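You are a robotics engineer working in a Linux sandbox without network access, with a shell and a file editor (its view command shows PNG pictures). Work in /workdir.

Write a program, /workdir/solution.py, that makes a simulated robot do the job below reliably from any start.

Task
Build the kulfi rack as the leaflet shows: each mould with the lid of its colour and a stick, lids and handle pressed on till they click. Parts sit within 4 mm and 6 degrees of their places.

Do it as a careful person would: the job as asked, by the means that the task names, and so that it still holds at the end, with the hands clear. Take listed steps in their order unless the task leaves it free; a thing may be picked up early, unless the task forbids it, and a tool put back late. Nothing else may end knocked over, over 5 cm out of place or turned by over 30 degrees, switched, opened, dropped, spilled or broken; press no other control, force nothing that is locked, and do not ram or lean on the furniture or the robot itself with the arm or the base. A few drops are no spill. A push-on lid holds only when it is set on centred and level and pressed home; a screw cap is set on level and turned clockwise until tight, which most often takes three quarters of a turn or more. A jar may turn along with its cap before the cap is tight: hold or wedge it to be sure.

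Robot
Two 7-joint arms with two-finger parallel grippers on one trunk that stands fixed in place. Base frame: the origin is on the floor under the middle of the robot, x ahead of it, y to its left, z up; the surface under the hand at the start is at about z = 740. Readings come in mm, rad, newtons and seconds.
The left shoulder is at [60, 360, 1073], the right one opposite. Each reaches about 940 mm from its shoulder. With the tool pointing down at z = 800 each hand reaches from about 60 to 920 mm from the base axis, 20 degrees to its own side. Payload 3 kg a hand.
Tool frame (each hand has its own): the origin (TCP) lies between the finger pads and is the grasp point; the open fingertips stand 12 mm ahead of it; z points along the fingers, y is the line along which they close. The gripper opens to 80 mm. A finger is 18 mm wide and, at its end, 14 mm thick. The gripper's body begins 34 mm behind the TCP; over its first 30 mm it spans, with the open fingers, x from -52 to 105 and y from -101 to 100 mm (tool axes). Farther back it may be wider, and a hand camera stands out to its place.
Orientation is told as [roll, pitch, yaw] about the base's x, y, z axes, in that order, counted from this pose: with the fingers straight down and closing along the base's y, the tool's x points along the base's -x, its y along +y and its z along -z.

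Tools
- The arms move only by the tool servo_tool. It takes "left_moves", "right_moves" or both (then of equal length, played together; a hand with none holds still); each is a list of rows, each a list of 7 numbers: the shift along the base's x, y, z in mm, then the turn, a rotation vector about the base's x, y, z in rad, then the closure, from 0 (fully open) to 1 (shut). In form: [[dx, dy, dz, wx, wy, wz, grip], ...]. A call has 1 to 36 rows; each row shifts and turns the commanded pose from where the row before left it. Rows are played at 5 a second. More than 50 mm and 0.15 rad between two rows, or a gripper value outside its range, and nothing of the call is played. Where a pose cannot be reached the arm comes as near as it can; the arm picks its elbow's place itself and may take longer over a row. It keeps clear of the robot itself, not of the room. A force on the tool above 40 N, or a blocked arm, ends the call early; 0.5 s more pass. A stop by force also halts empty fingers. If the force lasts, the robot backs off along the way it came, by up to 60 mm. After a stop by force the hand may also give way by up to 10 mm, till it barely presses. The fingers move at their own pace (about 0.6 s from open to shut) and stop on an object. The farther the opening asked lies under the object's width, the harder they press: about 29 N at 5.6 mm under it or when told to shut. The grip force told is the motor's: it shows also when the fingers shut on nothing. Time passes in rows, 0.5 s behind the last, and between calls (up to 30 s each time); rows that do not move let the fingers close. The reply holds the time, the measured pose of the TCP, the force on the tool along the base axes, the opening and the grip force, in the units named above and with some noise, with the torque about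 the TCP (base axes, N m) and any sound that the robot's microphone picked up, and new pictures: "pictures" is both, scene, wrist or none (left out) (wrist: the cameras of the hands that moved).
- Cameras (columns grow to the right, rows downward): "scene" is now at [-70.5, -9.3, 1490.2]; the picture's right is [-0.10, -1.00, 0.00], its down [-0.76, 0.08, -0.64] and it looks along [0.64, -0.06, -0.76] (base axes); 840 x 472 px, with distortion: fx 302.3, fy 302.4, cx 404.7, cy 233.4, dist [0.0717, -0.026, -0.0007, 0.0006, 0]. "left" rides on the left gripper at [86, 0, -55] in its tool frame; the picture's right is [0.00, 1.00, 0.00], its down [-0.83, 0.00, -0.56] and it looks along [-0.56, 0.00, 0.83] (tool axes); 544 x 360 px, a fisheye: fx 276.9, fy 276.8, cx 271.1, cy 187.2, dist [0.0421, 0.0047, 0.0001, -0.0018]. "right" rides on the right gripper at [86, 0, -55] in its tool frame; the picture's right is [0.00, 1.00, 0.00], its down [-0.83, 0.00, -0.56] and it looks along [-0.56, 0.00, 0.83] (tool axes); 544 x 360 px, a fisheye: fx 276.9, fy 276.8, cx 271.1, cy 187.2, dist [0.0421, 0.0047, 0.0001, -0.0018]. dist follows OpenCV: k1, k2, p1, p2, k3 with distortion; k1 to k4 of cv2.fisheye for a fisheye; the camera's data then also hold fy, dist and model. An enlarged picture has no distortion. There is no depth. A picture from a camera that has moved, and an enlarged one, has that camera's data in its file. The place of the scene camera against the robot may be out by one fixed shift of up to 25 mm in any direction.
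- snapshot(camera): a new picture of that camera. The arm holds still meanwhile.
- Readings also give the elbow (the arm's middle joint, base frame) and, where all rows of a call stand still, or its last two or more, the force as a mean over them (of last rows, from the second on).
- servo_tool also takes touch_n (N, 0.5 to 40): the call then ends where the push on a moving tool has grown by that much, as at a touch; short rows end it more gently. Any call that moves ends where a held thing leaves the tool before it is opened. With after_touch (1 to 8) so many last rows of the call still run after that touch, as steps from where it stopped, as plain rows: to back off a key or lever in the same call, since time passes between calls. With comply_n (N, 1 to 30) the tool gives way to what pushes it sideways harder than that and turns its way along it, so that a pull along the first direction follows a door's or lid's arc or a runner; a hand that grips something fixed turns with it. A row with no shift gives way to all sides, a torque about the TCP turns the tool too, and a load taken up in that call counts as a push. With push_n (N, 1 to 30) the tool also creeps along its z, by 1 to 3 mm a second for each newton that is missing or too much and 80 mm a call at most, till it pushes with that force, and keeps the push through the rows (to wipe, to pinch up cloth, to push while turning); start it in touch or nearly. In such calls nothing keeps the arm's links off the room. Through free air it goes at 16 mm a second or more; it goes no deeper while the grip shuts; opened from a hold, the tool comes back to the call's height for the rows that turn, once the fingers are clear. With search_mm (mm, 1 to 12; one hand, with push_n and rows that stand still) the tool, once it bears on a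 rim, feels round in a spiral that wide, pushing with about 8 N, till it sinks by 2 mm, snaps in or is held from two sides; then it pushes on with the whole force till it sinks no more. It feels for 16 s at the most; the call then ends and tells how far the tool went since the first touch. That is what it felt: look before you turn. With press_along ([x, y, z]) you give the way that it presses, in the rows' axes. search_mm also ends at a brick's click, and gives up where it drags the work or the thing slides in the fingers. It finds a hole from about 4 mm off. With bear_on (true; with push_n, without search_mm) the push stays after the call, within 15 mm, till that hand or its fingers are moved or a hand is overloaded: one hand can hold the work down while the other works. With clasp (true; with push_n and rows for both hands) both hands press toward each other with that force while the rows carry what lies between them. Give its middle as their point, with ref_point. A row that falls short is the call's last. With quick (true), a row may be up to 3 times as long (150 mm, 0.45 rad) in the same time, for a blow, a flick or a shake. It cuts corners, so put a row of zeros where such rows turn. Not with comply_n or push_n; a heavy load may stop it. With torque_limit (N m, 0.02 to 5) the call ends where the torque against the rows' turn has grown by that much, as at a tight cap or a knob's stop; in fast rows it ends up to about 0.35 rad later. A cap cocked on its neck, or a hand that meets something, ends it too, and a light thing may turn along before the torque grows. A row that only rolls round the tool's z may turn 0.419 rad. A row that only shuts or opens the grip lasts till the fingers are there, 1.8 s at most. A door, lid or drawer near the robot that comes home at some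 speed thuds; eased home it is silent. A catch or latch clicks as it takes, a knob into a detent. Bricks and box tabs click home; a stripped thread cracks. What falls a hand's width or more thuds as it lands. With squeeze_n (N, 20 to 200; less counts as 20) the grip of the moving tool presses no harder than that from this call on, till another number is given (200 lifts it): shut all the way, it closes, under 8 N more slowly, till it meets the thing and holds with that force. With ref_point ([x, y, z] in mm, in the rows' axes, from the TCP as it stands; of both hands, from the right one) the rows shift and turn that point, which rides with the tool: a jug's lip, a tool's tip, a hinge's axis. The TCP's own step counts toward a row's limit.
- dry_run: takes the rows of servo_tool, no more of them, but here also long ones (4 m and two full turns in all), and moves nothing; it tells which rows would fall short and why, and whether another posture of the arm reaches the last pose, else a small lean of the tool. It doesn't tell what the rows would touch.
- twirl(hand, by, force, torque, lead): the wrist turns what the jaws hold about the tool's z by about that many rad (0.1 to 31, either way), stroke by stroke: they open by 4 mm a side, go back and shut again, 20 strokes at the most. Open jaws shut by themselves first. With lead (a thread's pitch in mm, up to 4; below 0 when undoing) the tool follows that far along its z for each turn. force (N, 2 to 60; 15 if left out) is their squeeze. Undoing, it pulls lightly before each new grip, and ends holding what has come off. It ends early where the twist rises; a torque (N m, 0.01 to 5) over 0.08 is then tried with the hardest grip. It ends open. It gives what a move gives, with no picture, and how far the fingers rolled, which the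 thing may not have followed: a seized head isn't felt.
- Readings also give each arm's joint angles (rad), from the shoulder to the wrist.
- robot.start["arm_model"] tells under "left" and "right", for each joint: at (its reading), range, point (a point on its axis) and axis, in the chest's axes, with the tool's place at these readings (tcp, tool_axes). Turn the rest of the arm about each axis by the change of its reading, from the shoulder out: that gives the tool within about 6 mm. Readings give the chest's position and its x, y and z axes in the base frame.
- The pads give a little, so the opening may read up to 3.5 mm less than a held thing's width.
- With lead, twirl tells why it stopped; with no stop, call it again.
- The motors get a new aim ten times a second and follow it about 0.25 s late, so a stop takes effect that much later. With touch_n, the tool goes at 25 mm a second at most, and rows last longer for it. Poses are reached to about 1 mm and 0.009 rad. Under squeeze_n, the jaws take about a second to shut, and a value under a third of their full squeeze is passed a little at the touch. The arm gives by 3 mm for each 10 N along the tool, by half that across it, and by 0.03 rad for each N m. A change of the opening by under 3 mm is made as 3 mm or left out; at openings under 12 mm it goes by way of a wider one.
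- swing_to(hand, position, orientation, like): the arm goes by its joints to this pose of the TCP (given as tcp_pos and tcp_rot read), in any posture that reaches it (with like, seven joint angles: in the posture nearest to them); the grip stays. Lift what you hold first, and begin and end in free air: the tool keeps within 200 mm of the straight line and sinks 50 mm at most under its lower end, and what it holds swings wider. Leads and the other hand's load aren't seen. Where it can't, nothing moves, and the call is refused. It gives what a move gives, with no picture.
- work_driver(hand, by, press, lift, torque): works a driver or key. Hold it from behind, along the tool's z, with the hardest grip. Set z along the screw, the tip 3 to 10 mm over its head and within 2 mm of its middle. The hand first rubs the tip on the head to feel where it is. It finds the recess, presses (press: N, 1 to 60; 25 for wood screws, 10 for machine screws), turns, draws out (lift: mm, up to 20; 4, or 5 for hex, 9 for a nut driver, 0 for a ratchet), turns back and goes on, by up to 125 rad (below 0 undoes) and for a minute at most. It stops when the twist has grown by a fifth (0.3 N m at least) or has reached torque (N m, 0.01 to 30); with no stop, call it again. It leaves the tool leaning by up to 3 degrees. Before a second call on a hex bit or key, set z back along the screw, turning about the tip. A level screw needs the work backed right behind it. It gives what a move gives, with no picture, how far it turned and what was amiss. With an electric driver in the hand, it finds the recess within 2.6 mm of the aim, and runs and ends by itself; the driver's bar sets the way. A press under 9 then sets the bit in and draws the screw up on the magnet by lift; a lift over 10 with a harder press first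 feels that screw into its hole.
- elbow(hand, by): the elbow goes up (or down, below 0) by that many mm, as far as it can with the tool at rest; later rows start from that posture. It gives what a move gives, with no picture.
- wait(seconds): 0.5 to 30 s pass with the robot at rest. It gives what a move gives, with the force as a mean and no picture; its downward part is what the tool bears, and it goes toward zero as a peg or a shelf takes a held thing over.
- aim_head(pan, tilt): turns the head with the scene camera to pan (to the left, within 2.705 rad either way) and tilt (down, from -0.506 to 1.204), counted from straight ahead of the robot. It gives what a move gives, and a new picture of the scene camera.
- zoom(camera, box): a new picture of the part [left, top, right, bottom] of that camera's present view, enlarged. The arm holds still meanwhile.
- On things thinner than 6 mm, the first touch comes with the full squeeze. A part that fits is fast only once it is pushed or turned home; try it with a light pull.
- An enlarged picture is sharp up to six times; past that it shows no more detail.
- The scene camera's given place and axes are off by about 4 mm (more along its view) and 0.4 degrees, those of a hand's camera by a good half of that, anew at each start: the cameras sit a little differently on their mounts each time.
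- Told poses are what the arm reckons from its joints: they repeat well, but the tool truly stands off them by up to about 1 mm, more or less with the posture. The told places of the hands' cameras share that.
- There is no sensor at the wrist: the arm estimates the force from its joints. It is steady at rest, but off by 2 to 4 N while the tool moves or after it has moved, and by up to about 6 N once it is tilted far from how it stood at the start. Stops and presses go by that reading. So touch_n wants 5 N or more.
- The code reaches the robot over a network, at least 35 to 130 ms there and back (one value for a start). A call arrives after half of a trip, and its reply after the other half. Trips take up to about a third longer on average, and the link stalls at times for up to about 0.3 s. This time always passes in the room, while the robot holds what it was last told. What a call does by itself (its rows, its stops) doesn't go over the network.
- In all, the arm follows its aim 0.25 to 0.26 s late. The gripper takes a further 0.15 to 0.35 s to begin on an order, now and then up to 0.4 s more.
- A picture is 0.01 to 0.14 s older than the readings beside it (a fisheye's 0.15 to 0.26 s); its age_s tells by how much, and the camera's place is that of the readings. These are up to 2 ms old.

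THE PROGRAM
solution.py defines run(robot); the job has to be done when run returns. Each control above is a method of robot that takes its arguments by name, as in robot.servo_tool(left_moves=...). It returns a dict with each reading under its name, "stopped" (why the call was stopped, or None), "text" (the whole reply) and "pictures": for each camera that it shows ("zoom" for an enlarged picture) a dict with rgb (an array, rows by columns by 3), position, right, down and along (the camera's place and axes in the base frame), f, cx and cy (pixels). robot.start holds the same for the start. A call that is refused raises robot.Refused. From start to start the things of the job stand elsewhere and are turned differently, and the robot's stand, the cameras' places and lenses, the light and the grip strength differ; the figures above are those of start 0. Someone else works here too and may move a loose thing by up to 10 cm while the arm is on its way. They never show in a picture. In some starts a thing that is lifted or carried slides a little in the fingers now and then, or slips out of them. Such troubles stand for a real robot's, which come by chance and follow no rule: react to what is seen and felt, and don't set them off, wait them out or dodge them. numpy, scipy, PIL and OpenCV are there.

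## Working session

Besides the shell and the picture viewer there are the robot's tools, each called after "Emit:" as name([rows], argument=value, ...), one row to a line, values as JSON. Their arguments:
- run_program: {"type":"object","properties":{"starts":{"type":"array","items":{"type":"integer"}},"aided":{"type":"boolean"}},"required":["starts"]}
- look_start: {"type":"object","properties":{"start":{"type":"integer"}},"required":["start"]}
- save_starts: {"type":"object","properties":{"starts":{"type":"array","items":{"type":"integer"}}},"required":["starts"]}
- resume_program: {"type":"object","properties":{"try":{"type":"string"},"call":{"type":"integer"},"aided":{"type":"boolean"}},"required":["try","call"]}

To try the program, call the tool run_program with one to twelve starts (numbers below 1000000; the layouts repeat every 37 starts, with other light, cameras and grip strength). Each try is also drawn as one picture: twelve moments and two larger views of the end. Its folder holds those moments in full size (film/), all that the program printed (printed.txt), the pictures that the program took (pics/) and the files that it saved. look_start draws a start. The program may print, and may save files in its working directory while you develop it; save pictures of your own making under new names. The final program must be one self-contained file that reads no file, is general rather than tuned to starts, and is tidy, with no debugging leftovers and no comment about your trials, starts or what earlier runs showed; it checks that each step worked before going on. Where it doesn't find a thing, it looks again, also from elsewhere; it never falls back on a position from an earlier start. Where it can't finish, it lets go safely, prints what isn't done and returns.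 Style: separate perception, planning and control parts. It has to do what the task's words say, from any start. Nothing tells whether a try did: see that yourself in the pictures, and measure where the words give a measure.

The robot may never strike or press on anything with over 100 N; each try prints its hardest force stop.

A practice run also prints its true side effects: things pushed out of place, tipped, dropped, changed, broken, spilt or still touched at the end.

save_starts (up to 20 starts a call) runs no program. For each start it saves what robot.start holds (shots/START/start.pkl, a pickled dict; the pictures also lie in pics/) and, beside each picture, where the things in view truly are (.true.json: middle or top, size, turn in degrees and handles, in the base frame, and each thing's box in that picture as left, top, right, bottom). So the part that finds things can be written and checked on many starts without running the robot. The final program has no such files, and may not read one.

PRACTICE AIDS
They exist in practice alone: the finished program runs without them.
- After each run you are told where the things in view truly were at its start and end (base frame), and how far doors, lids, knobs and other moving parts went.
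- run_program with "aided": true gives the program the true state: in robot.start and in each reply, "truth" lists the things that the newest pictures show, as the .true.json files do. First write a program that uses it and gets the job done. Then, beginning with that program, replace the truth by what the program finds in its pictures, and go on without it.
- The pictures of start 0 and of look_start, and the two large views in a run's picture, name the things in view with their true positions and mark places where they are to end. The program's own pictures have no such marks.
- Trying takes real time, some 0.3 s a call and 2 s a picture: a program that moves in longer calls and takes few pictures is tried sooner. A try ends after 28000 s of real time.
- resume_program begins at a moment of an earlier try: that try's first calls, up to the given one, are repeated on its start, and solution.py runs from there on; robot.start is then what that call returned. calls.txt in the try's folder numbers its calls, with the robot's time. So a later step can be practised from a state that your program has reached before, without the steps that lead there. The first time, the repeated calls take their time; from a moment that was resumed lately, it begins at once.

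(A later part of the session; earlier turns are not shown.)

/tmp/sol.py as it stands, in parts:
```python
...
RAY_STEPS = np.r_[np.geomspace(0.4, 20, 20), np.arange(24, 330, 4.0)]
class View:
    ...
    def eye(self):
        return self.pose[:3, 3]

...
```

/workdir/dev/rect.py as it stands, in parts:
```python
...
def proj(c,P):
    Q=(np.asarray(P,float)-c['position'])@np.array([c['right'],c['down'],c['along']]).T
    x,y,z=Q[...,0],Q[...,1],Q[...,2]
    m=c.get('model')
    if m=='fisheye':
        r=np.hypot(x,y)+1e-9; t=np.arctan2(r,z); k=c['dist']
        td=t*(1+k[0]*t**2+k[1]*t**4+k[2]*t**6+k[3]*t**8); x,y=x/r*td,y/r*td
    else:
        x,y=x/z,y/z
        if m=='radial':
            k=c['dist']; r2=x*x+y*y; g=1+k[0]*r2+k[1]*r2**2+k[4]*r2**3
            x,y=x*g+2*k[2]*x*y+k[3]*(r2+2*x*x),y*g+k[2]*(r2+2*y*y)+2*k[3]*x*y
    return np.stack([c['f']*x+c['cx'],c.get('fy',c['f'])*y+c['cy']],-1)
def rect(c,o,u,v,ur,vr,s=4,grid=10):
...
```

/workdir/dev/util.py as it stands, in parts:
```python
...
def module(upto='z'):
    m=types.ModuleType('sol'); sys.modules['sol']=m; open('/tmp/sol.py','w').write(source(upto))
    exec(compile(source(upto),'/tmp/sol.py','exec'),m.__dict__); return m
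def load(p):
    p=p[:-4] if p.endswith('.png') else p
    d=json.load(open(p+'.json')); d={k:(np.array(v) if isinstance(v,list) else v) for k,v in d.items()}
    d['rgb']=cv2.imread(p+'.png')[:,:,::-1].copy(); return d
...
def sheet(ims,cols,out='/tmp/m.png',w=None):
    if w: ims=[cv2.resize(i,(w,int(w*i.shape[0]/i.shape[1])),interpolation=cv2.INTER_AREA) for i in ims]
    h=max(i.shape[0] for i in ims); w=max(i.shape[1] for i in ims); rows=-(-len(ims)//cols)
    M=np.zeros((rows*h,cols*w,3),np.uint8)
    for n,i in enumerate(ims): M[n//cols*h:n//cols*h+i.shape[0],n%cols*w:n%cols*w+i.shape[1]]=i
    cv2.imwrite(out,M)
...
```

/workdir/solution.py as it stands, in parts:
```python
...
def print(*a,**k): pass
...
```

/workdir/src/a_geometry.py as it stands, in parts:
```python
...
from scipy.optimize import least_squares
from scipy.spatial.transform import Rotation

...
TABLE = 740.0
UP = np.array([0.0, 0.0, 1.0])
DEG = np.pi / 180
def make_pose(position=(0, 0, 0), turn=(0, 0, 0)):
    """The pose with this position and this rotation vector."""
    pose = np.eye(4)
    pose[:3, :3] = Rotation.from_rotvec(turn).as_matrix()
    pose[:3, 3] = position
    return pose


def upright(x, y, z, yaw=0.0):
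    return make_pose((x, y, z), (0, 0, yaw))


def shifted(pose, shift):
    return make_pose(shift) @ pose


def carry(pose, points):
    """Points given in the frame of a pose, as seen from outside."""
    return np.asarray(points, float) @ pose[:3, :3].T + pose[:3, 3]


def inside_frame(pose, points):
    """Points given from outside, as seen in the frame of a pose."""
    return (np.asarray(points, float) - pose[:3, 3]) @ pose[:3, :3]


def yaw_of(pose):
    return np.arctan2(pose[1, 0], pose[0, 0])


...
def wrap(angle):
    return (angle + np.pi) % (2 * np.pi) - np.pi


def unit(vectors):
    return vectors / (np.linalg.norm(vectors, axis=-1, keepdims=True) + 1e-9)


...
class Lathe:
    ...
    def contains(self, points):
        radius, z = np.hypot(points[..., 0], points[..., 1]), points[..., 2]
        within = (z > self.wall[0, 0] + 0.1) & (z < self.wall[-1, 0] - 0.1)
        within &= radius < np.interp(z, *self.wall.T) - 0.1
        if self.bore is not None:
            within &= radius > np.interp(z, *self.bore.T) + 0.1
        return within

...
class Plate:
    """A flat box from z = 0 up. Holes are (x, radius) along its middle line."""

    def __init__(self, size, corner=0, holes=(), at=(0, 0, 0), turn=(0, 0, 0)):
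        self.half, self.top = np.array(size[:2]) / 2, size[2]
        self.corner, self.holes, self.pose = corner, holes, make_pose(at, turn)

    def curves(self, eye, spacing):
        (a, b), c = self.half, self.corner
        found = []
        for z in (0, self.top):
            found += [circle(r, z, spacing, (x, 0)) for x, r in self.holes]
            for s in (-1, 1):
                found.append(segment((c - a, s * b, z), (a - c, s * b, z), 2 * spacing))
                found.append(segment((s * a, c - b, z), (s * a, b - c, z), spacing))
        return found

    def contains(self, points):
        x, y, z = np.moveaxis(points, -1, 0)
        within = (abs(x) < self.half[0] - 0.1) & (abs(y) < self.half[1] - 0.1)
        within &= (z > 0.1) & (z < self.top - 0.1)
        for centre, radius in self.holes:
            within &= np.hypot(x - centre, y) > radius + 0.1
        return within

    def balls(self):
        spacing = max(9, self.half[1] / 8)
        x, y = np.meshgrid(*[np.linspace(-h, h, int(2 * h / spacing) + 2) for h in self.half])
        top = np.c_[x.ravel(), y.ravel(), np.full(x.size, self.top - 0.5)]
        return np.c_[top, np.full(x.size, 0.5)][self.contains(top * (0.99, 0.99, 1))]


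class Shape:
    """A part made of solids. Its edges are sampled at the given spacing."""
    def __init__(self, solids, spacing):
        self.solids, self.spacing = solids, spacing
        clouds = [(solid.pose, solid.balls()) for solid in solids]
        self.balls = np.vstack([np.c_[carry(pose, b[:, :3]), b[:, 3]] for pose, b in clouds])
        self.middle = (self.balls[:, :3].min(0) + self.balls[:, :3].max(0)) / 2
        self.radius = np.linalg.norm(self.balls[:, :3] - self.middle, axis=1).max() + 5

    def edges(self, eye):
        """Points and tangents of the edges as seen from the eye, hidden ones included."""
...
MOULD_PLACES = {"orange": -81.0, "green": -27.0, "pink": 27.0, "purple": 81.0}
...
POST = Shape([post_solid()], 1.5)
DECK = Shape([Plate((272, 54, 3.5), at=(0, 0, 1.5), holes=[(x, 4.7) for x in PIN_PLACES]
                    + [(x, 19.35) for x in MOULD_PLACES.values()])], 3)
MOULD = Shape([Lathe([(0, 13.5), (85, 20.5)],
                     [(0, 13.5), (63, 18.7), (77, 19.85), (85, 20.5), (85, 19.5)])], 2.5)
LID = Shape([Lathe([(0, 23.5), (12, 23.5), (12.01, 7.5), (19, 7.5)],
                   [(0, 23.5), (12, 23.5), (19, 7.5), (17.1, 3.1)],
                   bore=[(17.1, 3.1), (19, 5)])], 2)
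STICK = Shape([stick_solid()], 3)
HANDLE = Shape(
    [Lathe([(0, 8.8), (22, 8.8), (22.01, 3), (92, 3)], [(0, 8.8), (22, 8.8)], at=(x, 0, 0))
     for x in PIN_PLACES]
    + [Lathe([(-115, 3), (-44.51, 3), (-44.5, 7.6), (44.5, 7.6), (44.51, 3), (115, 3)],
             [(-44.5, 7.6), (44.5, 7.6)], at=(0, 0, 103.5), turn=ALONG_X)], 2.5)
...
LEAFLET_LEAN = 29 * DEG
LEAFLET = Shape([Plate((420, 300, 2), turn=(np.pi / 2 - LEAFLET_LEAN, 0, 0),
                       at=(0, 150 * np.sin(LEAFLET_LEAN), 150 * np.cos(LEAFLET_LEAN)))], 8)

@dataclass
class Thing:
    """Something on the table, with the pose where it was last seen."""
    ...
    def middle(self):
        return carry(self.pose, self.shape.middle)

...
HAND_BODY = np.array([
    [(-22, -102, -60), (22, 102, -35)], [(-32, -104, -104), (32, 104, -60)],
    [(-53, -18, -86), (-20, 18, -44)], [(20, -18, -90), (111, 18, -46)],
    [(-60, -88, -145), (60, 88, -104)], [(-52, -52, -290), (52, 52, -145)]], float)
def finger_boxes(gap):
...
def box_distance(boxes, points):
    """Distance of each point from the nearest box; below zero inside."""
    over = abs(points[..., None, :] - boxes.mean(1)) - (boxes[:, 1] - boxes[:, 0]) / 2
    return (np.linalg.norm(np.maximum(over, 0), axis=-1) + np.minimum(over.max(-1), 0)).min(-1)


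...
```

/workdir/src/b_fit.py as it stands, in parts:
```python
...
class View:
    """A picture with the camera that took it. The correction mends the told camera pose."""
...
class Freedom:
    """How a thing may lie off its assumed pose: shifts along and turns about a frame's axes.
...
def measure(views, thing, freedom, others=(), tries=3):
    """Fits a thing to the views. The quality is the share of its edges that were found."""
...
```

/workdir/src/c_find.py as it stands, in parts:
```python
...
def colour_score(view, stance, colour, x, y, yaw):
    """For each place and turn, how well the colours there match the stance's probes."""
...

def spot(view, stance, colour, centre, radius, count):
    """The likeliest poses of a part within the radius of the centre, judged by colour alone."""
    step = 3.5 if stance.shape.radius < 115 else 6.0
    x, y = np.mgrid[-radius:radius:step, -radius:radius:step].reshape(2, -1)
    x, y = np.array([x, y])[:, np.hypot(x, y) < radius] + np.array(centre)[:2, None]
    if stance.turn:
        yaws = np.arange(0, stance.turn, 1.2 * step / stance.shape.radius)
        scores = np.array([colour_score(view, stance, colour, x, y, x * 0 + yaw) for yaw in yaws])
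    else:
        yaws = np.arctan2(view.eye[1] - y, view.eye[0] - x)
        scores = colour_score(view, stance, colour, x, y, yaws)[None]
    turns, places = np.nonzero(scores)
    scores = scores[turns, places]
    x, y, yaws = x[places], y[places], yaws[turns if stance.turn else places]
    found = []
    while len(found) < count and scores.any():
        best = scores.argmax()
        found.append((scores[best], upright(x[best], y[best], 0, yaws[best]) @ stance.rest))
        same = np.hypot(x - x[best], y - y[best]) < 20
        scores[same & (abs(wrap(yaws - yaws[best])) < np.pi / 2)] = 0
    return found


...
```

View /tmp/m.png

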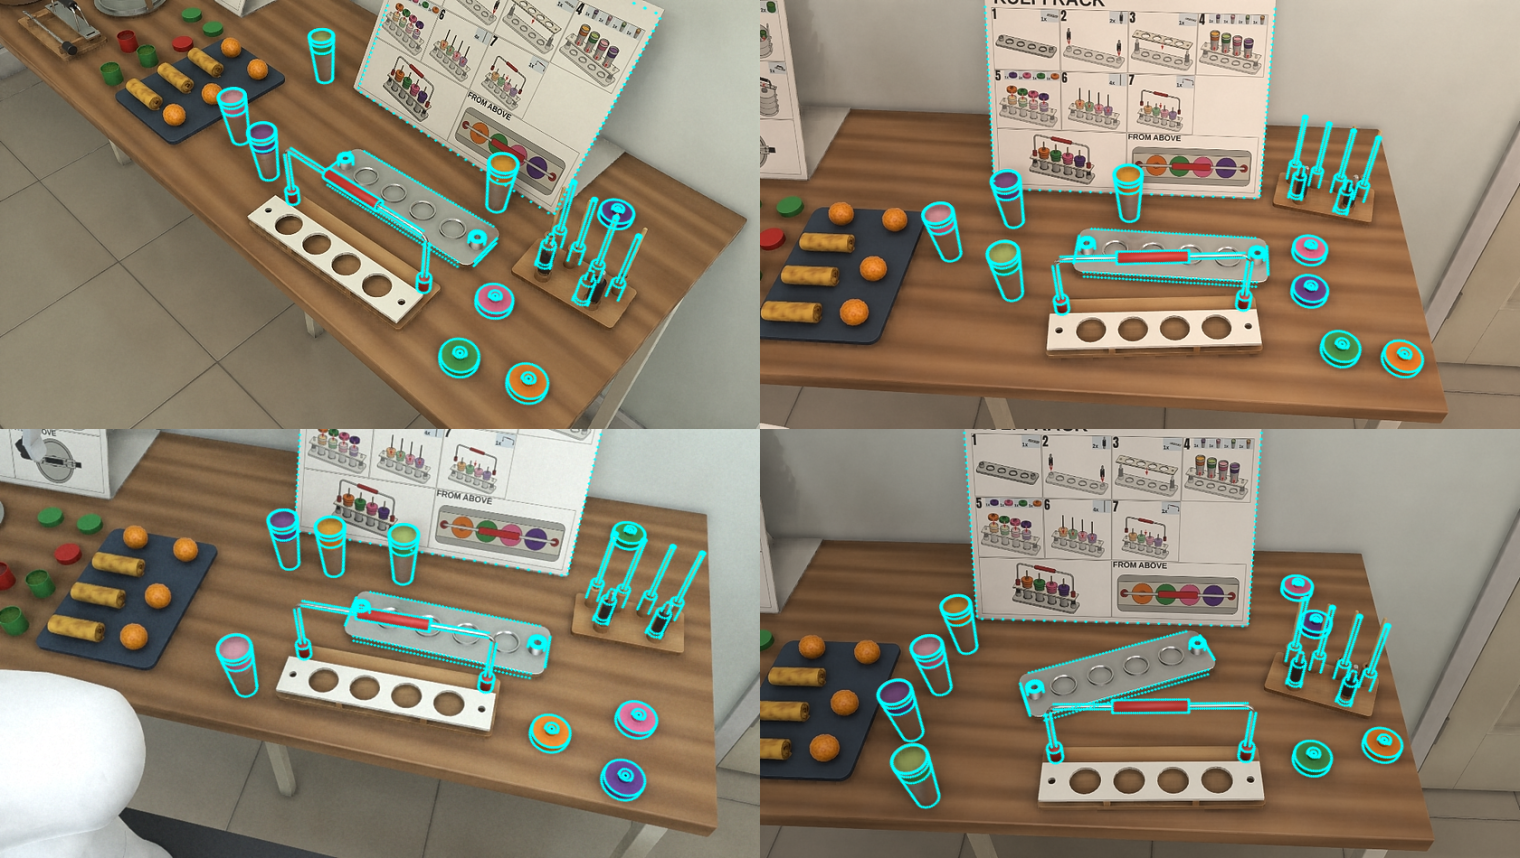

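```bash
cd /workdir && python3 - <<'E'
s=open('src/a_geometry.py').read()
s=s.replace('''    def __init__(self, size, corner=0, holes=(), at=(0, 0, 0), turn=(0, 0, 0)):
        self.half, self.top = np.array(size[:2]) / 2, size[2]''','''    def __init__(self, size, corner=0, holes=(), at=(0, 0, 0), turn=(0, 0, 0), underside=True):
        self.half, self.top = np.array(size[:2]) / 2, size[2]
        self.levels = (0, self.top) if underside else (self.top,)''').replace("for z in (0, self.top):","for z in self.levels:")
a=s.index("LEAFLET = Shape("); b=s.index("@dataclass\nclass Thing")
s=s[:a]+'''LEAFLET = Shape([Plate((420, 300, 8), turn=(np.pi / 2 - LEAFLET_LEAN, 0, 0), underside=False,
                       at=make_pose(turn=(-LEAFLET_LEAN, 0, 0))[:3, :3] @ (0, 8, 150))], 8)
# In the leaflet's frame: the sheet that props it up, and the wall behind the table.
BACKDROP = Shape([Plate((420, 265, 2), at=(0, 170, 131), turn=(-1.39, 0, 0)),
                  Plate((1500, 500, 2), at=(0, 200, 250), turn=(np.pi / 2, 0, 0))], 50)


'''+s[b:]
s=s.replace("spacing = max(9, self.half[1] / 8)","spacing = np.clip(self.half[1] / 8, 9, 30)")
s=s.replace("from scipy.spatial.transform","from scipy.spatial import cKDTree\nfrom scipy.spatial.transform")
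open('src/a_geometry.py','w').write(s)
s=open('src/c_find.py').read()
a=s.index("def spot(")
s=s[:a]+'''def spot(view, stance, colour, centre, radius):
    """Yields the likeliest poses of a part near the centre, judged by colour alone."""
    step = 3.5 if stance.shape.half_length < 100 else 6.0
    x, y = np.mgrid[-radius:radius:step, -radius:radius:step].reshape(2, -1)
    x, y = np.array([x, y])[:, np.hypot(x, y) < radius] + np.array(centre)[:2, None]
    if stance.turn:
        yaws = np.arange(0, stance.turn, 1.4 * step / stance.shape.half_length)
        scores = np.array([colour_score(view, stance, colour, x, y, x * 0 + yaw) for yaw in yaws])
    else:
        yaws = np.arctan2(view.eye[1] - y, view.eye[0] - x)
        scores = colour_score(view, stance, colour, x, y, yaws)[None]
    turns, places = np.nonzero(scores)
    scores = scores[turns, places]
    x, y, yaws = x[places], y[places], yaws[turns if stance.turn else places]
    while scores.any():
        best = scores.argmax()
        yield scores[best], upright(x[best], y[best], 0, yaws[best]) @ stance.rest
        same = np.hypot(x - x[best], y - y[best]) < 20
        scores[same & (abs(wrap(yaws - yaws[best])) < np.pi / 2)] = 0


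def resting_freedom(thing, turns, reach, height=1.5):
    """Freedom of a thing that rests on something: it may lie off sideways and be turned."""
    turn = min(reach / thing.shape.half_length, 0.2) if turns else 0
    return Freedom(make_pose(thing.middle), (reach, reach, height * (height > 2), 0, 0, turn),
                   (2 * reach, 2 * reach, height, 0.002, 0.002, 2 * turn + 1e-3))


def is_hidden(view, thing, others):
    """Whether most of a thing's upper side lies behind other things."""
    top = carry(thing.pose, thing.shape.balls[:, :3])
    top = top[top[:, 2] >= np.median(top[:, 2])][::3]
    rays = top[:, None] + RAY_STEPS[:, None] * unit(view.eye - top)[:, None]
    return np.any([other.contains(rays).any(1) for other in others], axis=0).mean() > 0.6


def find(view, stance, colour, centre, radius, others=(), height=1.5):
    """Where the view may show the part near the centre: (score, pose), the best first."""
    found = []
    for colours, pose in itertools.islice(spot(view, stance, colour, centre, radius), 25):
        thing = Thing("", stance.shape, pose)
        if len(found) == 6 or any(score > 0.9 * colours ** 0.5 for score, _ in found):
            break
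        if not is_hidden(view, thing, others):
            freedom = resting_freedom(thing, stance.turn > 0, 10, height)
            fit = measure([view], thing, freedom, others, tries=1 + (stance.turn > 0))
            found.append((fit.quality * colours ** 0.5, fit.pose))
    return sorted(found, key=lambda item: -item[0])


'''
open('src/c_find.py','w').write(s)
s=open('src/a_geometry.py').read()
s=s.replace("""        self.radius = np.linalg.norm(self.balls[:, :3] - self.middle, axis=1).max() + 5
""","""        self.radius = np.linalg.norm(self.balls[:, :3] - self.middle, axis=1).max() + 5
        self.half_length = np.ptp(self.balls[:, 0]) / 2 + 2
""")
open('src/a_geometry.py','w').write(s)
E
cat > src/d_plan.py <<'E'
# ======================================================================================
# Planning
# ======================================================================================

SIDES = {"left": 1, "right": -1}
FINGERS_DOWN = np.diag([-1.0, 1, -1, 1])
UPPER_ARM, FOREARM, WRIST_OFFSET, WRIST_TO_TCP = 326.6, 392.8, 88.0, 207.0
WRIST_ROLL = 158 * DEG
MAX_TILT = 58 * DEG


@dataclass
class Kind:
    """How a kind of part is taken and put in."""
    shape: Shape
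    grip_height: float      # of the TCP over the part's bottom
    width: float            # between the closed fingers
    opening: float          # between the fingers as they come down
    depth: float            # by which it goes into its seat
    hover: float            # height over its seat from which both are looked at
    grip_yaw: float = None  # of the tool against the part; none if the part is round
    max_pitch: float = MAX_TILT
    snaps: bool = False

    def spins(self):
        """The turns about its own axis that leave the part as it is."""
        return np.arange(0, 360, 10 if self.grip_yaw is None else 180) * DEG

    def grip(self, pitch):
        """The pose of the tool in the part's frame."""
        return (upright(0, 0, self.grip_height, self.grip_yaw or 0)
                @ make_pose(turn=(0, pitch, 0)) @ FINGERS_DOWN)


POSTS = Kind(POST, 35, 18, 36, 16, 45)
DECKS = Kind(DECK, 4, 14, 30, 18, 50, grip_yaw=np.pi / 2, max_pitch=35 * DEG)
MOULDS = Kind(MOULD, 74, 41, 62, 53, 85)
LIDS = Kind(LID, 13.5, 47, 64, 8, 50, max_pitch=46 * DEG, snaps=True)
STICKS = Kind(STICK, 117, 5, 22, 91, 125)
HANDLES = Kind(HANDLE, 103.5, 15, 36, 14, 45, grip_yaw=0.0, max_pitch=16 * DEG, snaps=True)


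def shoulder_of(side):
    return np.array([60.0, 360.0 * SIDES[side], 1073.0])


def posture(side, tool):
    """Rough posture of an arm, elbow up: flange, wrist, elbow and the roll from its middle."""
    shoulder, axis = shoulder_of(side), tool[:3, 2]
    flange, elbow = tool[:3, 3] - WRIST_TO_TCP * axis, shoulder
    for _ in range(3):
        back = unit(elbow - flange - (elbow - flange) @ axis * axis)
        wrist = flange + WRIST_OFFSET * back
        span, along = np.linalg.norm(wrist - shoulder), unit(wrist - shoulder)
        ahead = np.clip((span ** 2 + UPPER_ARM ** 2 - FOREARM ** 2) / (2 * span), 0, UPPER_ARM)
        rise = np.sqrt(UPPER_ARM ** 2 - ahead ** 2) * unit(UP - along[2] * along)
        elbow = shoulder + ahead * along + rise
    roll = np.arctan2(-np.cross(back, tool[:3, 0]) @ axis, back @ tool[:3, 0])
    return flange, wrist, elbow, wrap(roll + 45 * DEG * SIDES[side])


def heading(side, tool):
    """The tool's turn about the vertical, counted so that the wrist needs no full turn."""
    offset = tool[:3, 3] - shoulder_of(side)
    near = np.arctan2(offset[1], offset[0]) - 45 * DEG * SIDES[side] + posture(side, tool)[3]
    return near + wrap(np.arctan2(-tool[0, 1], tool[1, 1]) - near)


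def strain(side, tool):
    """How awkward a tool pose is for an arm; infinite if it is out of reach."""
    _, wrist, _, roll = posture(side, tool)
    offset = wrist - shoulder_of(side)
    span, tilt = np.linalg.norm(offset), np.arccos(-np.clip(tool[2, 2], -1, 1))
    if span > UPPER_ARM + FOREARM - 1 or abs(roll) > WRIST_ROLL or tilt > MAX_TILT + 0.01:
        return np.inf
    outward = unit(offset * (1, 1, 0))
    terms = [(span - 650) / 22, (330 - span) / 30, (abs(roll) - 125 * DEG) / (20 * DEG),
             abs(tool[:3, 2] @ np.cross(UP, outward)) / 0.45, -tool[:3, 2] @ outward / 0.4,
             tilt / 0.6, (100 - SIDES[side] * tool[1, 3]) / 170, abs(roll) / 3]
    return float((np.maximum(terms, 0) ** 2).sum())


def between(side, start, goal, shares):
    """Poses on the straight way from start to goal."""
    turns = [heading(side, pose) for pose in (start, goal)]
    tilts = [Rotation.from_matrix((upright(0, 0, 0, -turn) @ pose @ FINGERS_DOWN)[:3, :3])
             .as_rotvec() for turn, pose in zip(turns, (start, goal))]
    ends = np.c_[[start[:3, 3], goal[:3, 3]], turns, tilts]
    rows = ends[0] + np.asarray(shares)[:, None] * (ends[1] - ends[0])
    return [upright(*row[:4]) @ make_pose(turn=row[4:]) @ FINGERS_DOWN for row in rows]


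def extent(side, start, goal):
    """Length and turn of the straight way from start to goal."""
    tilt = np.arccos(np.clip(start[:3, 2] @ goal[:3, 2], -1, 1))
    poses = between(side, start, goal, (0, 0.01))
    turn = 100 * Rotation.from_matrix(poses[1][:3, :3] @ poses[0][:3, :3].T).magnitude()
    return np.linalg.norm(goal[:3, 3] - start[:3, 3]), max(turn, tilt)


class Obstacles:
    """The things that a hand has to keep clear of, as a cloud of small balls."""

    def __init__(self, things):
        self.balls = np.vstack([thing.balls() for thing in things] + [[0, 0, 0, 0]])
        self.tree = cKDTree(self.balls[:, :3])

    def near(self, tool, radius=260):
        return self.balls[self.tree.query_ball_point(carry(tool, (0, 0, -110)), radius)]

    def hand_gap(self, tool, opening, sweep=False):
        """Least distance of the hand from the balls; with sweep, also on its way straight up."""
        balls = self.near(tool)
        if sweep:
            high = balls[balls[:, 2] > tool[2, 3] + 45]
            balls = np.vstack([balls] + [high - (0, 0, drop, 0) for drop in (20, 40, 65)])
        local = inside_frame(tool, balls[:, :3])
        close = (abs(local - (25, 0, -140)) < (125, 140, 190)).all(1)
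        boxes = np.vstack([HAND_BODY, finger_boxes(opening)])
        return np.min(box_distance(boxes, local[close]) - balls[close, 3], initial=40)

    def arm_gap(self, side, tool):
        flange, wrist, elbow, _ = posture(side, tool)
        spine = np.vstack([flange, np.linspace(wrist, elbow, 8)])
        return min(self.tree.query(spine)[0].min(), spine[:, 2].min() - TABLE - 20) - 68

    def load_gap(self, thing):
        balls = thing.balls()
        return np.min(self.tree.query(balls[:, :3])[0] - balls[:, 3]) - 4


def table_gaps(tool, opening):
    """Height over the table of the lowest corner of the fingers, and of the rest of the hand."""
    return [(carry(tool, boxes.mean(1))[:, 2]
             - (boxes[:, 1] - boxes[:, 0]) / 2 @ abs(tool[2, :3])).min() - TABLE
            for boxes in (finger_boxes(opening), HAND_BODY)]


def crowding(obstacles, tool, opening):
    """How tight it is for a hand that comes straight down to this pose; infinite if too tight."""
    gap, low = obstacles.hand_gap(tool, opening, sweep=True), table_gaps(tool, opening)[1]
    if gap < 2.5 or low < 8:
        return np.inf
    return (max(16 - gap, 0) / 4.5) ** 2 + (max(45 - low, 0) / 18) ** 2


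def above_table(tool):
    """The tool pose, drawn back along the fingers as far as they need to clear the table."""
    lack = max(1.5 - table_gaps(tool, 0)[0], 0)
    return tool @ make_pose((0, 0, lack / tool[2, 2]))


@dataclass
class Transfer:
    """A way to take a part and set it down: the tool's pose in the part's frame at both ends."""
    cost: float
    side: str
    pick: np.ndarray
    place: np.ndarray


def plan_transfers(kind, start, goal, obstacles, sides):
    """The ways to bring a part from its start pose to its goal pose, the best first."""
    own = Obstacles([Thing("", kind.shape, np.eye(4))])
    tightness = {}

    def best_spins(side, pose, grip):
        options = [(strain(side, pose @ spun), number, spun) for number, spun in
                   enumerate(upright(0, 0, 0, spin) @ grip for spin in kind.spins())
                   if abs((pose @ spun)[2, 1]) < 0.08]
        best = (np.inf, None)
        for cost, number, spun in sorted(options, key=lambda option: option[0]):
            if cost >= best[0]:
                break
            key = (pose @ spun).tobytes()
            if key not in tightness:
                tightness[key] = crowding(obstacles, above_table(pose @ spun), kind.opening)
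            if cost + tightness[key] < best[0]:
                best = (cost + tightness[key], spun)
        return best

    plans = []
    for pitch in np.arange(-56, 57, 7) * DEG:
        grip = kind.grip(pitch)
        balls = own.balls[:-1]
        if abs(pitch) > kind.max_pitch or np.min(
                box_distance(HAND_BODY, inside_frame(grip, balls[:, :3])) - balls[:, 3]) < 4:
            continue
        for side in sides:
            pick_cost, pick = best_spins(side, start, grip)
            place_cost, place = best_spins(side, goal, grip) if pick is not None else (0, None)
            if place is not None:
                plans.append(Transfer(pick_cost + place_cost, side, pick, place))
    return sorted(plans, key=lambda plan: plan.cost)


def plan_route(side, start, goal, obstacles, opening, load=None):
    """Corner poses of the lowest clear way: straight up, across and straight down.

    The load is the held thing with its pose in the tool's frame.
    """
    def is_clear(tool):
        if obstacles.hand_gap(tool, opening) < 14 or obstacles.arm_gap(side, tool) < 5:
            return False
        if load is None:
            return table_gaps(tool, opening)[0] > 55
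        held = replace(load, pose=tool @ load.pose)
        return obstacles.load_gap(held) > 12 and held.balls()[:, 2].min() > TABLE + 50

    for level in np.arange(min(start[2, 3], goal[2, 3]), 1200, 20):
        rise, fall = [shifted(pose, (0, 0, max(level - pose[2, 3], 0))) for pose in (start, goal)]
        length, turn = extent(side, rise, fall)
        shares = np.linspace(0, 1, 2 + int(length / 15 + turn / 0.12))
        if all(is_clear(tool) for tool in between(side, rise, fall, shares)):
            break
    return [rise, fall, goal]


E
cat > dev/t6.py <<'E'
from util import *
import time
S=module('d')
def layout(T):
    th={}
    for t in T:
        n=t['name']; c=t['centre']; z=t['foot_top_z'][0]; y=np.radians(t['yaw'])
        if 'base' in n or 'deck' in n:
            if np.sin(y)>0: y+=np.pi
        sh={'base':S.BASE,'post':S.POST,'deck':S.DECK,'mould':S.MOULD,'lid':S.LID,'stick':S.STICK}[n.split()[-1]]
        k=n.split()[-1]; k=n.split()[0]+' '+k if k in('mould','lid') else k
        if k in('post','stick'): k+=str(sum(q.startswith(k) for q in th))
        th[k]=S.Thing(k,sh,S.upright(c[0],c[1],z,y))
    th['handle']=S.Thing('handle',S.HANDLE,th['deck'].pose@S.make_pose((0,45.5,-11)))
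    b=th['base'].pose; v=max([115]+[S.inside_frame(b,t.pose[:3,3])[1]+30 for t in th.values() if abs(S.inside_frame(b,t.pose[:3,3])[0])<170])
    th['leaflet']=S.Thing('l',S.LEAFLET,b@S.make_pose((-25,v,0))); th['back']=S.Thing('b',S.BACKDROP,th['leaflet'].pose)
    return th
if __name__=='__main__':
  for i in map(int,sys.argv[1:]):
    T=json.load(open(f'/workdir/shots/{i}/pics/000_scene.true.json')); T=T['things'] if isinstance(T,dict) else T
    if len(T)<16:
        for c in('left','right'):
            U=json.load(open(f'/workdir/shots/{i}/pics/000_{c}.true.json')); U=U['things'] if isinstance(U,dict) else U
            T+=[u for u in U if not any(u['centre']==t['centre'] for t in T)]
    try: th=layout(T)
    except KeyError as e: print(i,'missing',e); continue
    b=th['base'].pose; at=lambda x,z:b@S.make_pose((x,0,z)); t0=time.time()
    steps=[('post0',S.POSTS,at(-122,10)),('post1',S.POSTS,at(122,10)),('deck',S.DECKS,at(0,58))]+[(c+' mould',S.MOULDS,at(x,10)) for c,x in S.MOULD_PLACES.items()]+[(c+' lid',S.LIDS,at(x,87)) for c,x in S.MOULD_PLACES.items()]+[('stick%d'%k,S.STICKS,at(x,15)) for k,x in enumerate(S.MOULD_PLACES.values())]+[('handle',S.HANDLES,at(0,63))]
    out=[]
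    for n,kind,goal in steps:
        if n not in th: out.append('?'); continue
        obs=S.Obstacles([t for k,t in th.items() if k!=n]); pl=S.plan_transfers(kind,th[n].pose,goal,obs,['left','right'])
        if pl: p=pl[0]; out.append('%s%+d:%.0f'%(p.side[0],round(np.degrees(np.arcsin(-p.pick[2,0]))*-1),p.cost))
        else: out.append('XXX')
        th[n].pose=goal
    print(i,' '.join(out),'%.0fs'%(time.time()-t0),flush=True)
E
cd dev; (python3 t6.py $(seq 0 18) > /tmp/a.txt 2>&1 &  python3 t6.py $(seq 19 36) > /tmp/b.txt 2>&1; wait); cat /tmp/a.txt /tmp/b.txt
```

```text
0 r+49:11 r+49:9 r-21:11 l+28:8 l+0:3 l+14:6 l+0:4 r-14:2 r+0:1 r+0:1 r-14:2 r+0:0 r+0:0 r+0:0 r+0:0 r+0:0 8s
1 XXX l-28:12 XXX l+28:8 l-7:4 l+0:3 r+0:3 l+0:2 r-21:5 r+0:1 r+0:1 r-14:2 r+0:1 r+0:0 r+0:0 l-14:4 8s
2 l+49:16 r-28:10 l-21:14 l-7:3 l+21:6 l+0:3 l-21:8 l+0:2 l+0:2 r-7:2 r-7:1 l-21:6 r-14:2 r+0:1 r+0:1 l-14:3 8s
3 r+49:12 r-28:9 r-21:11 l+0:3 l+7:6 l+14:8 l+0:5 r+14:2 r+7:2 r+7:1 r+0:1 r+0:0 r+0:0 r+0:0 r+0:0 r+7:5 8s
4 XXX r+49:12 r-21:9 r-14:5 l-21:10 l-21:10 l-28:20 r-7:1 r+0:1 r+14:1 r+0:1 r+0:0 r+0:0 r+0:0 r+0:0 r+0:0 6s
5 l-28:9 r-28:11 l-21:8 l+0:2 l+0:2 l+0:3 l+0:3 r+7:3 r+0:2 r+0:1 r-7:1 r+0:2 r+0:1 r+0:1 r+0:0 l+0:0 8s
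6 r+49:13 XXX l-21:11 r+0:3 l+49:25 l+0:3 l+0:4 r+14:2 r+0:1 r-14:2 r-14:2 r+0:1 r+0:0 r+0:0 r+7:0 r-7:3 8s
7 r-28:11 r-28:8 r-21:11 l-7:4 l-7:6 l+7:6 r+28:10 r+14:2 r+0:1 r+0:1 r+0:1 r+0:0 r+0:0 r+0:0 r+0:0 r+7:5 7s
8 r+42:15 r+49:12 r-21:11 l+0:3 l+7:7 l+7:6 l+28:12 r-14:2 r+7:2 r+0:1 r+0:1 r+0:0 r+0:0 r+0:0 r+0:0 r-14:3 8s
9 l+49:17 l-35:20 l-21:11 l+0:3 l-14:5 l+28:8 r+0:3 l+0:2 r-14:3 r+0:1 XXX l+0:2 r-7:1 r+0:1 r+0:0 l+0:4 8s
10 r+49:10 r-28:7 l-21:10 r-28:6 l-7:7 l-14:8 r+35:8 r+14:2 r+14:1 r+7:1 r-7:1 r+0:0 r+0:0 r+0:0 r+0:0 r+0:0 7s
11 l-28:18 l-28:10 XXX l-7:4 l+35:14 XXX l+28:7 l-7:3 l-7:2 r-7:1 r+0:1 l-7:3 r-14:2 r-7:1 r+0:0 l+7:1 6s
12 r+49:14 r+49:13 r-21:12 l-7:5 l+21:6 l+28:11 l-7:6 r-14:2 r+7:2 r+7:1 r-7:8 r-7:1 r+0:0 r+0:0 r+0:0 r+0:1 7s
13 r-28:10 r-28:10 r-21:11 l+0:2 l+7:4 l+0:3 l+7:4 r+0:2 r+14:2 XXX r-14:3 r+0:1 r+0:0 r+0:0 r+0:0 r+0:0 9s
14 l-28:9 r+42:14 r-21:12 l+28:15 l+0:3 l-7:4 l+0:3 r-14:2 r+0:1 r+7:1 r+0:1 r-14:1 r+0:0 r+0:0 r+0:0 l+0:1 7s
15 r+49:15 r+49:12 r-21:12 l-7:4 l+0:3 l+35:10 l+0:4 r-7:2 r+0:1 r-7:2 r-14:2 r-7:1 r+0:0 r+0:0 r+0:0 l+0:4 8s
16 XXX r-28:7 l-21:9 l+0:3 l+0:3 l-14:5 l+0:3 r+7:3 r+0:2 r+0:1 r-7:1 r-14:11 r-14:2 r+0:0 r+0:0 l-14:5 9s
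17 r+49:14 l-28:13 l-21:11 l-14:4 l+7:4 l+7:4 l+0:3 r-14:4 r+0:1 r+0:1 r+0:1 r-7:1 r+0:1 r+0:0 r+0:0 l-14:5 7s
18 l+49:16 r+49:11 l-21:11 l+0:2 l-7:4 l-21:11 l+14:7 l+0:2 r-7:2 r+0:1 XXX r-14:3 r-7:1 r+0:1 r+0:0 l-7:4 7s
19 l-28:9 l-28:12 r-21:12 l+28:7 l+0:2 l-28:8 l+0:3 l-7:3 r-7:1 r+14:2 r-7:1 r-14:2 r-7:1 r+0:0 r+0:0 l+0:1 7s
20 XXX r-28:7 r-21:13 l+14:5 r+0:8 l+0:2 l+7:3 r+14:4 l+7:3 r+0:2 r+0:1 XXX r-14:7 r-14:4 r+0:1 l+0:0 8s
21 r+49:10 r-28:8 l-21:21 r-21:8 l+0:3 l+0:5 r-7:5 r-7:1 r-14:2 r+14:2 r-7:1 r+0:0 r+0:0 r+0:0 r+0:0 r-14:4 7s
22 r+42:14 r+42:12 r-21:11 l+0:3 l-7:4 l-7:6 l-28:11 r+7:1 r+14:1 r+0:1 r+14:2 r+0:0 r+0:0 r+0:0 r+7:0 r+0:0 7s
23 l-28:13 r-28:7 r-21:12 l-7:3 l+7:6 l+21:7 l+0:3 l+0:2 XXX r+0:2 r+14:2 l+0:2 r+0:2 r+0:1 r+0:0 l+0:5 9s
24 r+42:14 r+49:13 r-21:10 l+0:3 l+14:7 l+0:4 l+7:6 r+0:1 r+7:1 r+14:2 XXX r+0:0 r+0:0 r+0:0 r+0:0 r+0:3 8s
25 r+49:11 r+49:9 l-21:12 r+0:4 r-7:4 r+35:8 l-7:7 r+7:2 r+14:2 r+14:2 r+0:1 r+0:0 r+0:0 r+0:0 r+0:0 r+0:0 7s
26 l-28:11 r-28:10 l-21:9 l+0:3 l+14:5 l+7:4 l+0:3 r+7:3 r+0:2 r+0:1 r+0:1 r+0:2 r+0:1 r+0:0 r+0:0 l+0:5 9s
27 l-28:9 r-28:16 r-21:17 l-14:5 l-21:5 l+35:19 l+35:15 l+21:3 l-7:3 r-21:5 r+0:3 l-14:3 r-21:2 r-7:1 r+0:0 l+7:1 6s
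28 l-28:10 r-28:7 l-21:9 l-14:12 l+21:5 l+0:2 l+0:2 r+0:3 r+0:2 r-7:2 r+0:1 r+0:2 r+0:1 r+0:1 r+0:0 l+0:0 8s
29 XXX r-28:11 r-21:16 l-7:5 l+7:8 l+21:13 XXX l+14:4 r-7:2 r+0:1 r+0:1 l-14:4 r-14:1 r+0:0 r+0:0 r-14:6 6s
30 r+49:24 r-28:7 r-21:11 l+7:4 l+14:12 l+21:14 l+7:4 l-7:3 r-7:2 r+0:1 r-7:1 r-21:7 r-14:2 r-7:0 r-7:0 l+0:5 7s
31 r-28:13 r-28:6 r-21:13 l+0:2 l+0:3 l+42:13 l+0:3 l+0:2 l+0:2 r+0:1 r+0:1 r-14:2 r+0:1 r+0:0 r+0:0 l+0:1 6s
32 r-28:15 r-28:10 r-21:13 l+49:34 r-28:9 l+28:10 l-28:10 r+21:3 r-7:1 r+0:1 r-7:1 r-21:2 r-7:0 r+0:0 r+0:0 r+0:0 6s
33 l-28:15 r+42:17 l-21:9 l+0:3 l+7:4 l+0:3 l+0:3 r-7:3 r+0:2 XXX r+0:1 r-7:2 r+0:1 r+0:0 r+0:0 l+7:5 7s
34 r-28:10 r-28:9 r-21:9 l+0:3 l-7:4 l-14:5 l+7:5 r+7:2 r+0:1 r+0:1 r-7:1 r+0:1 r+0:1 r+0:0 r+0:0 r+0:5 8s
35 l-28:10 l-28:8 l-21:9 l+0:2 l+0:2 l-7:4 l+7:3 l-7:1 l+0:1 l+0:1 l+7:1 l+0:0 l+0:0 l+0:0 l+0:0 l+14:5 7s
36 XXX r+49:9 l-21:12 l+0:3 l+35:14 l+14:9 l+28:9 l+0:2 r+0:2 XXX r+0:1 r-14:2 r+0:1 r+0:0 r+0:0 l+0:5 7s
```

```bash
cd /workdir/dev && cat > t7.py <<'E'
from util import *
from t6 import layout,S
import pickle
def truth(i):
    T=json.load(open(f'/workdir/shots/{i}/pics/000_scene.true.json')); T=T['things'] if isinstance(T,dict) else T
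    for c in('left','right'):
        U=json.load(open(f'/workdir/shots/{i}/pics/000_{c}.true.json')); U=U['things'] if isinstance(U,dict) else U
        T+=[u for u in U if not any(u['centre']==t['centre'] for t in T)]
    return T
if __name__=='__main__':
  out={}
  for i in range(37):
    th=layout(truth(i)); b=th['base'].pose; best=(0,None,'')
    for cam in ('left','right','scene'):
        v=S.View(load(f'/workdir/shots/{i}/pics/000_{cam}'))
        if cam=='scene':
            r=S.find(v,S.DECK_ON_TRAY,'',th['deck'].pose[:3,3],70,height=25)
            if not r or r[0][0]<0.5: continue
            v=S.View(v.picture,np.linalg.inv(v.told)@S.shifted(v.told,th['deck'].pose[:3,3]-r[0][1][:3,3]))
        r=[x for x in S.find(v,S.LEAFLET_STANDING,'',S.carry(b,(0,160,0)),170) if abs(S.wrap(S.yaw_of(x[1])-S.yaw_of(b)))<0.7]
        if r and r[0][0]>best[0]: best=(*r[0],cam)
    if best[1] is not None:
        rel=np.linalg.inv(b)@best[1]; out[i]=best[1].tolist()
        print(i,best[2][0],'%.2f'%best[0],rel[:2,3].round(),'%.0f/%.0f'%(np.degrees(S.yaw_of(rel)),np.degrees(S.yaw_of(best[1]))),end=' | ')
    else: print(i,'none',end=' | ')
  json.dump(out,open('leaf37.json','w'))
E
python3 t7.py
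```

```text
0 s 0.77 [-59. 119.] -2/-137 | 1 r 0.70 [-65. 144.] 0/-135 | 2 s 0.96 [-96. 109.] -2/-138 | 3 s 0.89 [-59. 135.] -7/-136 | 4 l 0.74 [-164.  110.] -6/-135 | 5 s 0.86 [  6. 103.] 11/-90 | 6 s 0.83 [-36. 135.] -4/-135 | 7 l 0.82 [-103.  132.] 4/-136 | 8 l 0.87 [-35. 132.] -2/-134 | 9 l 0.78 [-43. 152.] -0/-135 | 10 s 0.88 [-95.  88.] -8/-135 | 11 l 0.81 [-68. 108.] -9/-135 | 12 s 0.92 [-58.  88.] -0/-130 | 13 s 0.86 [-81.  84.] 4/-91 | 14 s 0.75 [-27.  90.] 11/-134 | 15 s 0.89 [-98. 116.] 1/-134 | 16 r 0.90 [-81. 126.] 1/-90 | 17 s 0.94 [-66. 127.] -6/-138 | 18 s 0.82 [-59. 161.] 1/-134 | 19 l 0.89 [-38. 103.] 7/-136 | 20 l 0.82 [-67.  98.] 5/-93 | 21 s 0.54 [-136.  118.] 8/-135 | 22 s 0.81 [ 17. 108.] -19/-135 | 23 s 0.76 [-65. 144.] 2/-90 | 24 l 0.92 [-76. 114.] 3/-132 | 25 r 0.68 [-41. 100.] -3/-135 | 26 l 0.84 [-31. 135.] -5/-91 | 27 s 0.85 [-97.  74.] 13/-137 | 28 l 0.79 [ 31. 107.] -23/-90 | 29 l 0.76 [-32.  90.] -6/-135 | 30 s 0.94 [-107.  135.] 0/-137 | 31 s 0.84 [-102.  105.] -7/-138 | 32 l 0.62 [-38.  93.] 2/-133 | 33 l 0.72 [-112.  116.] -4/-90 | 34 r 0.78 [-74. 136.] 8/-87 | 35 s 0.80 [ 34. 110.] -16/-90 | 36 s 0.67 [-77. 148.] 4/-134 | 
```

```bash
cd /workdir/dev && python3 - <<'E'
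s=open('t6.py').read()
s=s.replace("    b=th['base'].pose; at=","    th['leaflet'].pose=th['back'].pose=np.array(json.load(open('leaf37.json'))[str(i)])\n    b=th['base'].pose; at=")
s=s.replace("        else: out.append('XXX')","""        else:
            out.append('XXX'); P=th[n].pose[:3,3]; sd=lambda P:[int(np.linalg.norm((P-S.shoulder_of(s))[:2])) for s in S.SIDES]
            near=sorted((int(np.linalg.norm((t.pose[:3,3]-P)[:2])),k) for k,t in th.items() if k!=n)[:3]
            ok=lambda G:[(s[0],int(np.degrees(p)+.5*np.sign(p))) for s in S.SIDES for p in np.arange(-56,57,7)*S.DEG if any(S.strain(s,G@S.upright(0,0,0,a)@kind.grip(p))+S.crowding(obs,S.above_table(G@S.upright(0,0,0,a)@kind.grip(p)),kind.opening)<1e9 for a in kind.spins())]
            f=lambda L:' '.join('%s%d'%x for x in L)
            notes.append(f'   {i} {n} d{sd(P)} goal{sd(goal[:3,3])} {near} leaf{S.inside_frame(th["leaflet"].pose,P)[:2].round()}\\n      pick: {f(ok(th[n].pose))}\\n      place: {f(ok(goal))}')""")
s=s.replace("    out=[]\n","    out=[]; notes=[]\n").replace("print(i,' '.join(out),'%.0fs'%(time.time()-t0),flush=True)","print(i,' '.join(out),'%.0fs'%(time.time()-t0),file=open('/tmp/plans.txt','a')); print(*notes,sep='\\n',end='\\n'*bool(notes))")
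open('t6.py','w').write(s)
E
rm -f /tmp/plans.txt; (python3 t6.py $(seq 0 18) > /tmp/a.txt 2>&1 &  python3 t6.py $(seq 19 36) > /tmp/b.txt 2>&1; wait); cat /tmp/a.txt /tmp/b.txt
```

```text
   1 post0 d[712, 515] goal[734, 828] [(43, 'stick0'), (44, 'stick1'), (67, 'stick2')] leaf[ 282. -102.]
      pick: l-35 l-28 l-21 l42 l49 l56 r-21 r42 r49 r56
      place: l14 l21
   1 deck d[565, 731] goal[692, 708] [(45, 'handle'), (154, 'base'), (169, 'post0')] leaf[  23. -293.]
      pick: l-28 l-21 l42 l49 r-28 r-21 r42 r49
      place: l-7 l0 l7 l14 l21 l28 r-7 r0 r7 r14 r21 r28
   4 post0 d[785, 464] goal[819, 772] [(43, 'stick0'), (44, 'stick1'), (68, 'stick2')] leaf[ 392. -120.]
      pick: l-21 r-21
      place: l-35 l-28 l-21 l-14 l-7 l7 l14 l21 l28 l35 l42 r-35 r-28 r-21 r-14 r-7 r0 r7 r14 r21 r28 r35 r42 r49 r56
   6 post1 d[740, 380] goal[688, 520] [(43, 'stick2'), (44, 'stick3'), (66, 'stick1')] leaf[336. -95.]
      pick: l-35 l-28 l-21 l42 l49 l56 r-35 r-28 r-21 r42 r49 r56
      place: l-21 l-14 l-7 l0 l7 l14 l21 r-21 r-14 r-7 r0 r7 r14 r21
   11 deck d[598, 765] goal[756, 777] [(45, 'handle'), (176, 'base'), (189, 'post0')] leaf[  69. -272.]
      pick: l-28 l-21 l42 l49 r-28 r-21 r42 r49
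      place: l-7 l0 l7 l14 l21 l28 r-14 r-7 r0 r7 r14 r21 r28
   11 pink mould d[908, 1067] goal[752, 753] [(101, 'purple mould'), (176, 'post0'), (215, 'orange mould')] leaf[-209.  -78.]
      pick: 
      place: l-42 l-35 l-28 l-21 l-14 l-7 l0 l7 l14 l21 l28 l35 l42 l49 r-42 r-35 r-28 r-21 r-14 r-7 r0 r7 r14 r21 r28 r35 r42 r49
   12 deck d[591, 651] goal[763, 692] [(45, 'handle'), (176, 'base'), (189, 'orange mould')] leaf[  46. -264.]
      pick: l-28 l-21 l42 l49 r-21 r42 r49
      place: l-7 l0 l7 l14 l21 l28 l35 r-14 r-7 r0 r7 r14 r21 r28 r35
   13 pink lid d[914, 714] goal[619, 561] [(153, 'stick0'), (156, 'stick1'), (167, 'stick2')] leaf[277. 145.]
      pick: 
      place: l-49 l-42 l-35 l-28 l-21 l-14 l-7 l0 l7 l14 l21 l28 l35 l42 l49 r-49 r-42 r-35 r-28 r-21 r-14 r-7 r0 r7 r14 r21 r28 r35 r42 r49
   29 post0 d[726, 564] goal[789, 867] [(43, 'stick1'), (44, 'stick0'), (66, 'stick2')] leaf[242. -87.]
      pick: l-21 r-21
      place: l-7 l0 l7
   29 purple mould d[888, 984] goal[748, 679] [(120, 'post0'), (155, 'orange mould'), (190, 'back')] leaf[-186.  -42.]
      pick: l-49 l-42 l-35 l35 l42 l49 l56
      place: l-21 l-14 l-7 l0 l7 l14 l21 l28 r-35 r-28 r-21 r-14 r-7 r0 r7 r14 r21 r28 r35
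   33 pink lid d[957, 831] goal[704, 706] [(116, 'stick0'), (122, 'stick1'), (137, 'stick2')] leaf[305.  93.]
      pick: 
      place: l-42 l-35 l-28 l-21 l-14 l-7 l0 l7 l14 l21 l28 l35 l42 r-56 r-49 r-42 r-35 r-28 r-21 r-14 r-7 r0 r7 r14 r21 r28 r35 r42 r49 r56
   36 post0 d[739, 542] goal[740, 830] [(44, 'stick0'), (44, 'stick1'), (67, 'stick2')] leaf[268. -84.]
      pick: l-35 l-28 l-21 l42 l49 l56 r-28 r-21 r42 r49 r56
      place: l0 l7 l14 l21 r21
```

```bash
cd /workdir/dev && cat > t8.py <<'E'
from util import *
from rect import rect
from t7 import *
L=json.load(open('leaf37.json')); ims=[]
for i in (13,33,20,9):
    th=layout(truth(i)); p=load(f'/workdir/shots/{i}/pics/000_scene'); v=S.View(p)
    r=S.find(v,S.DECK_ON_TRAY,'',th['deck'].pose[:3,3],70,height=25)
    if r and r[0][0]>.5: p['position']=p['position']+th['deck'].pose[:3,3]-r[0][1][:3,3]
    l=np.array(L[str(i)])
    ims.append(rect(p,l[:3,3],l[:3,0],l[:3,1],(100,620),(-150,350),s=0.72,grid=50))
    ims.append(rect(p,l[:3,3]*(1,1,0),l[:3,0],l[:3,1],(600,1640),(-300,700),s=0.36,grid=100))
sheet(ims,4)
E
python3 t8.py
```

```text
(no output)
```

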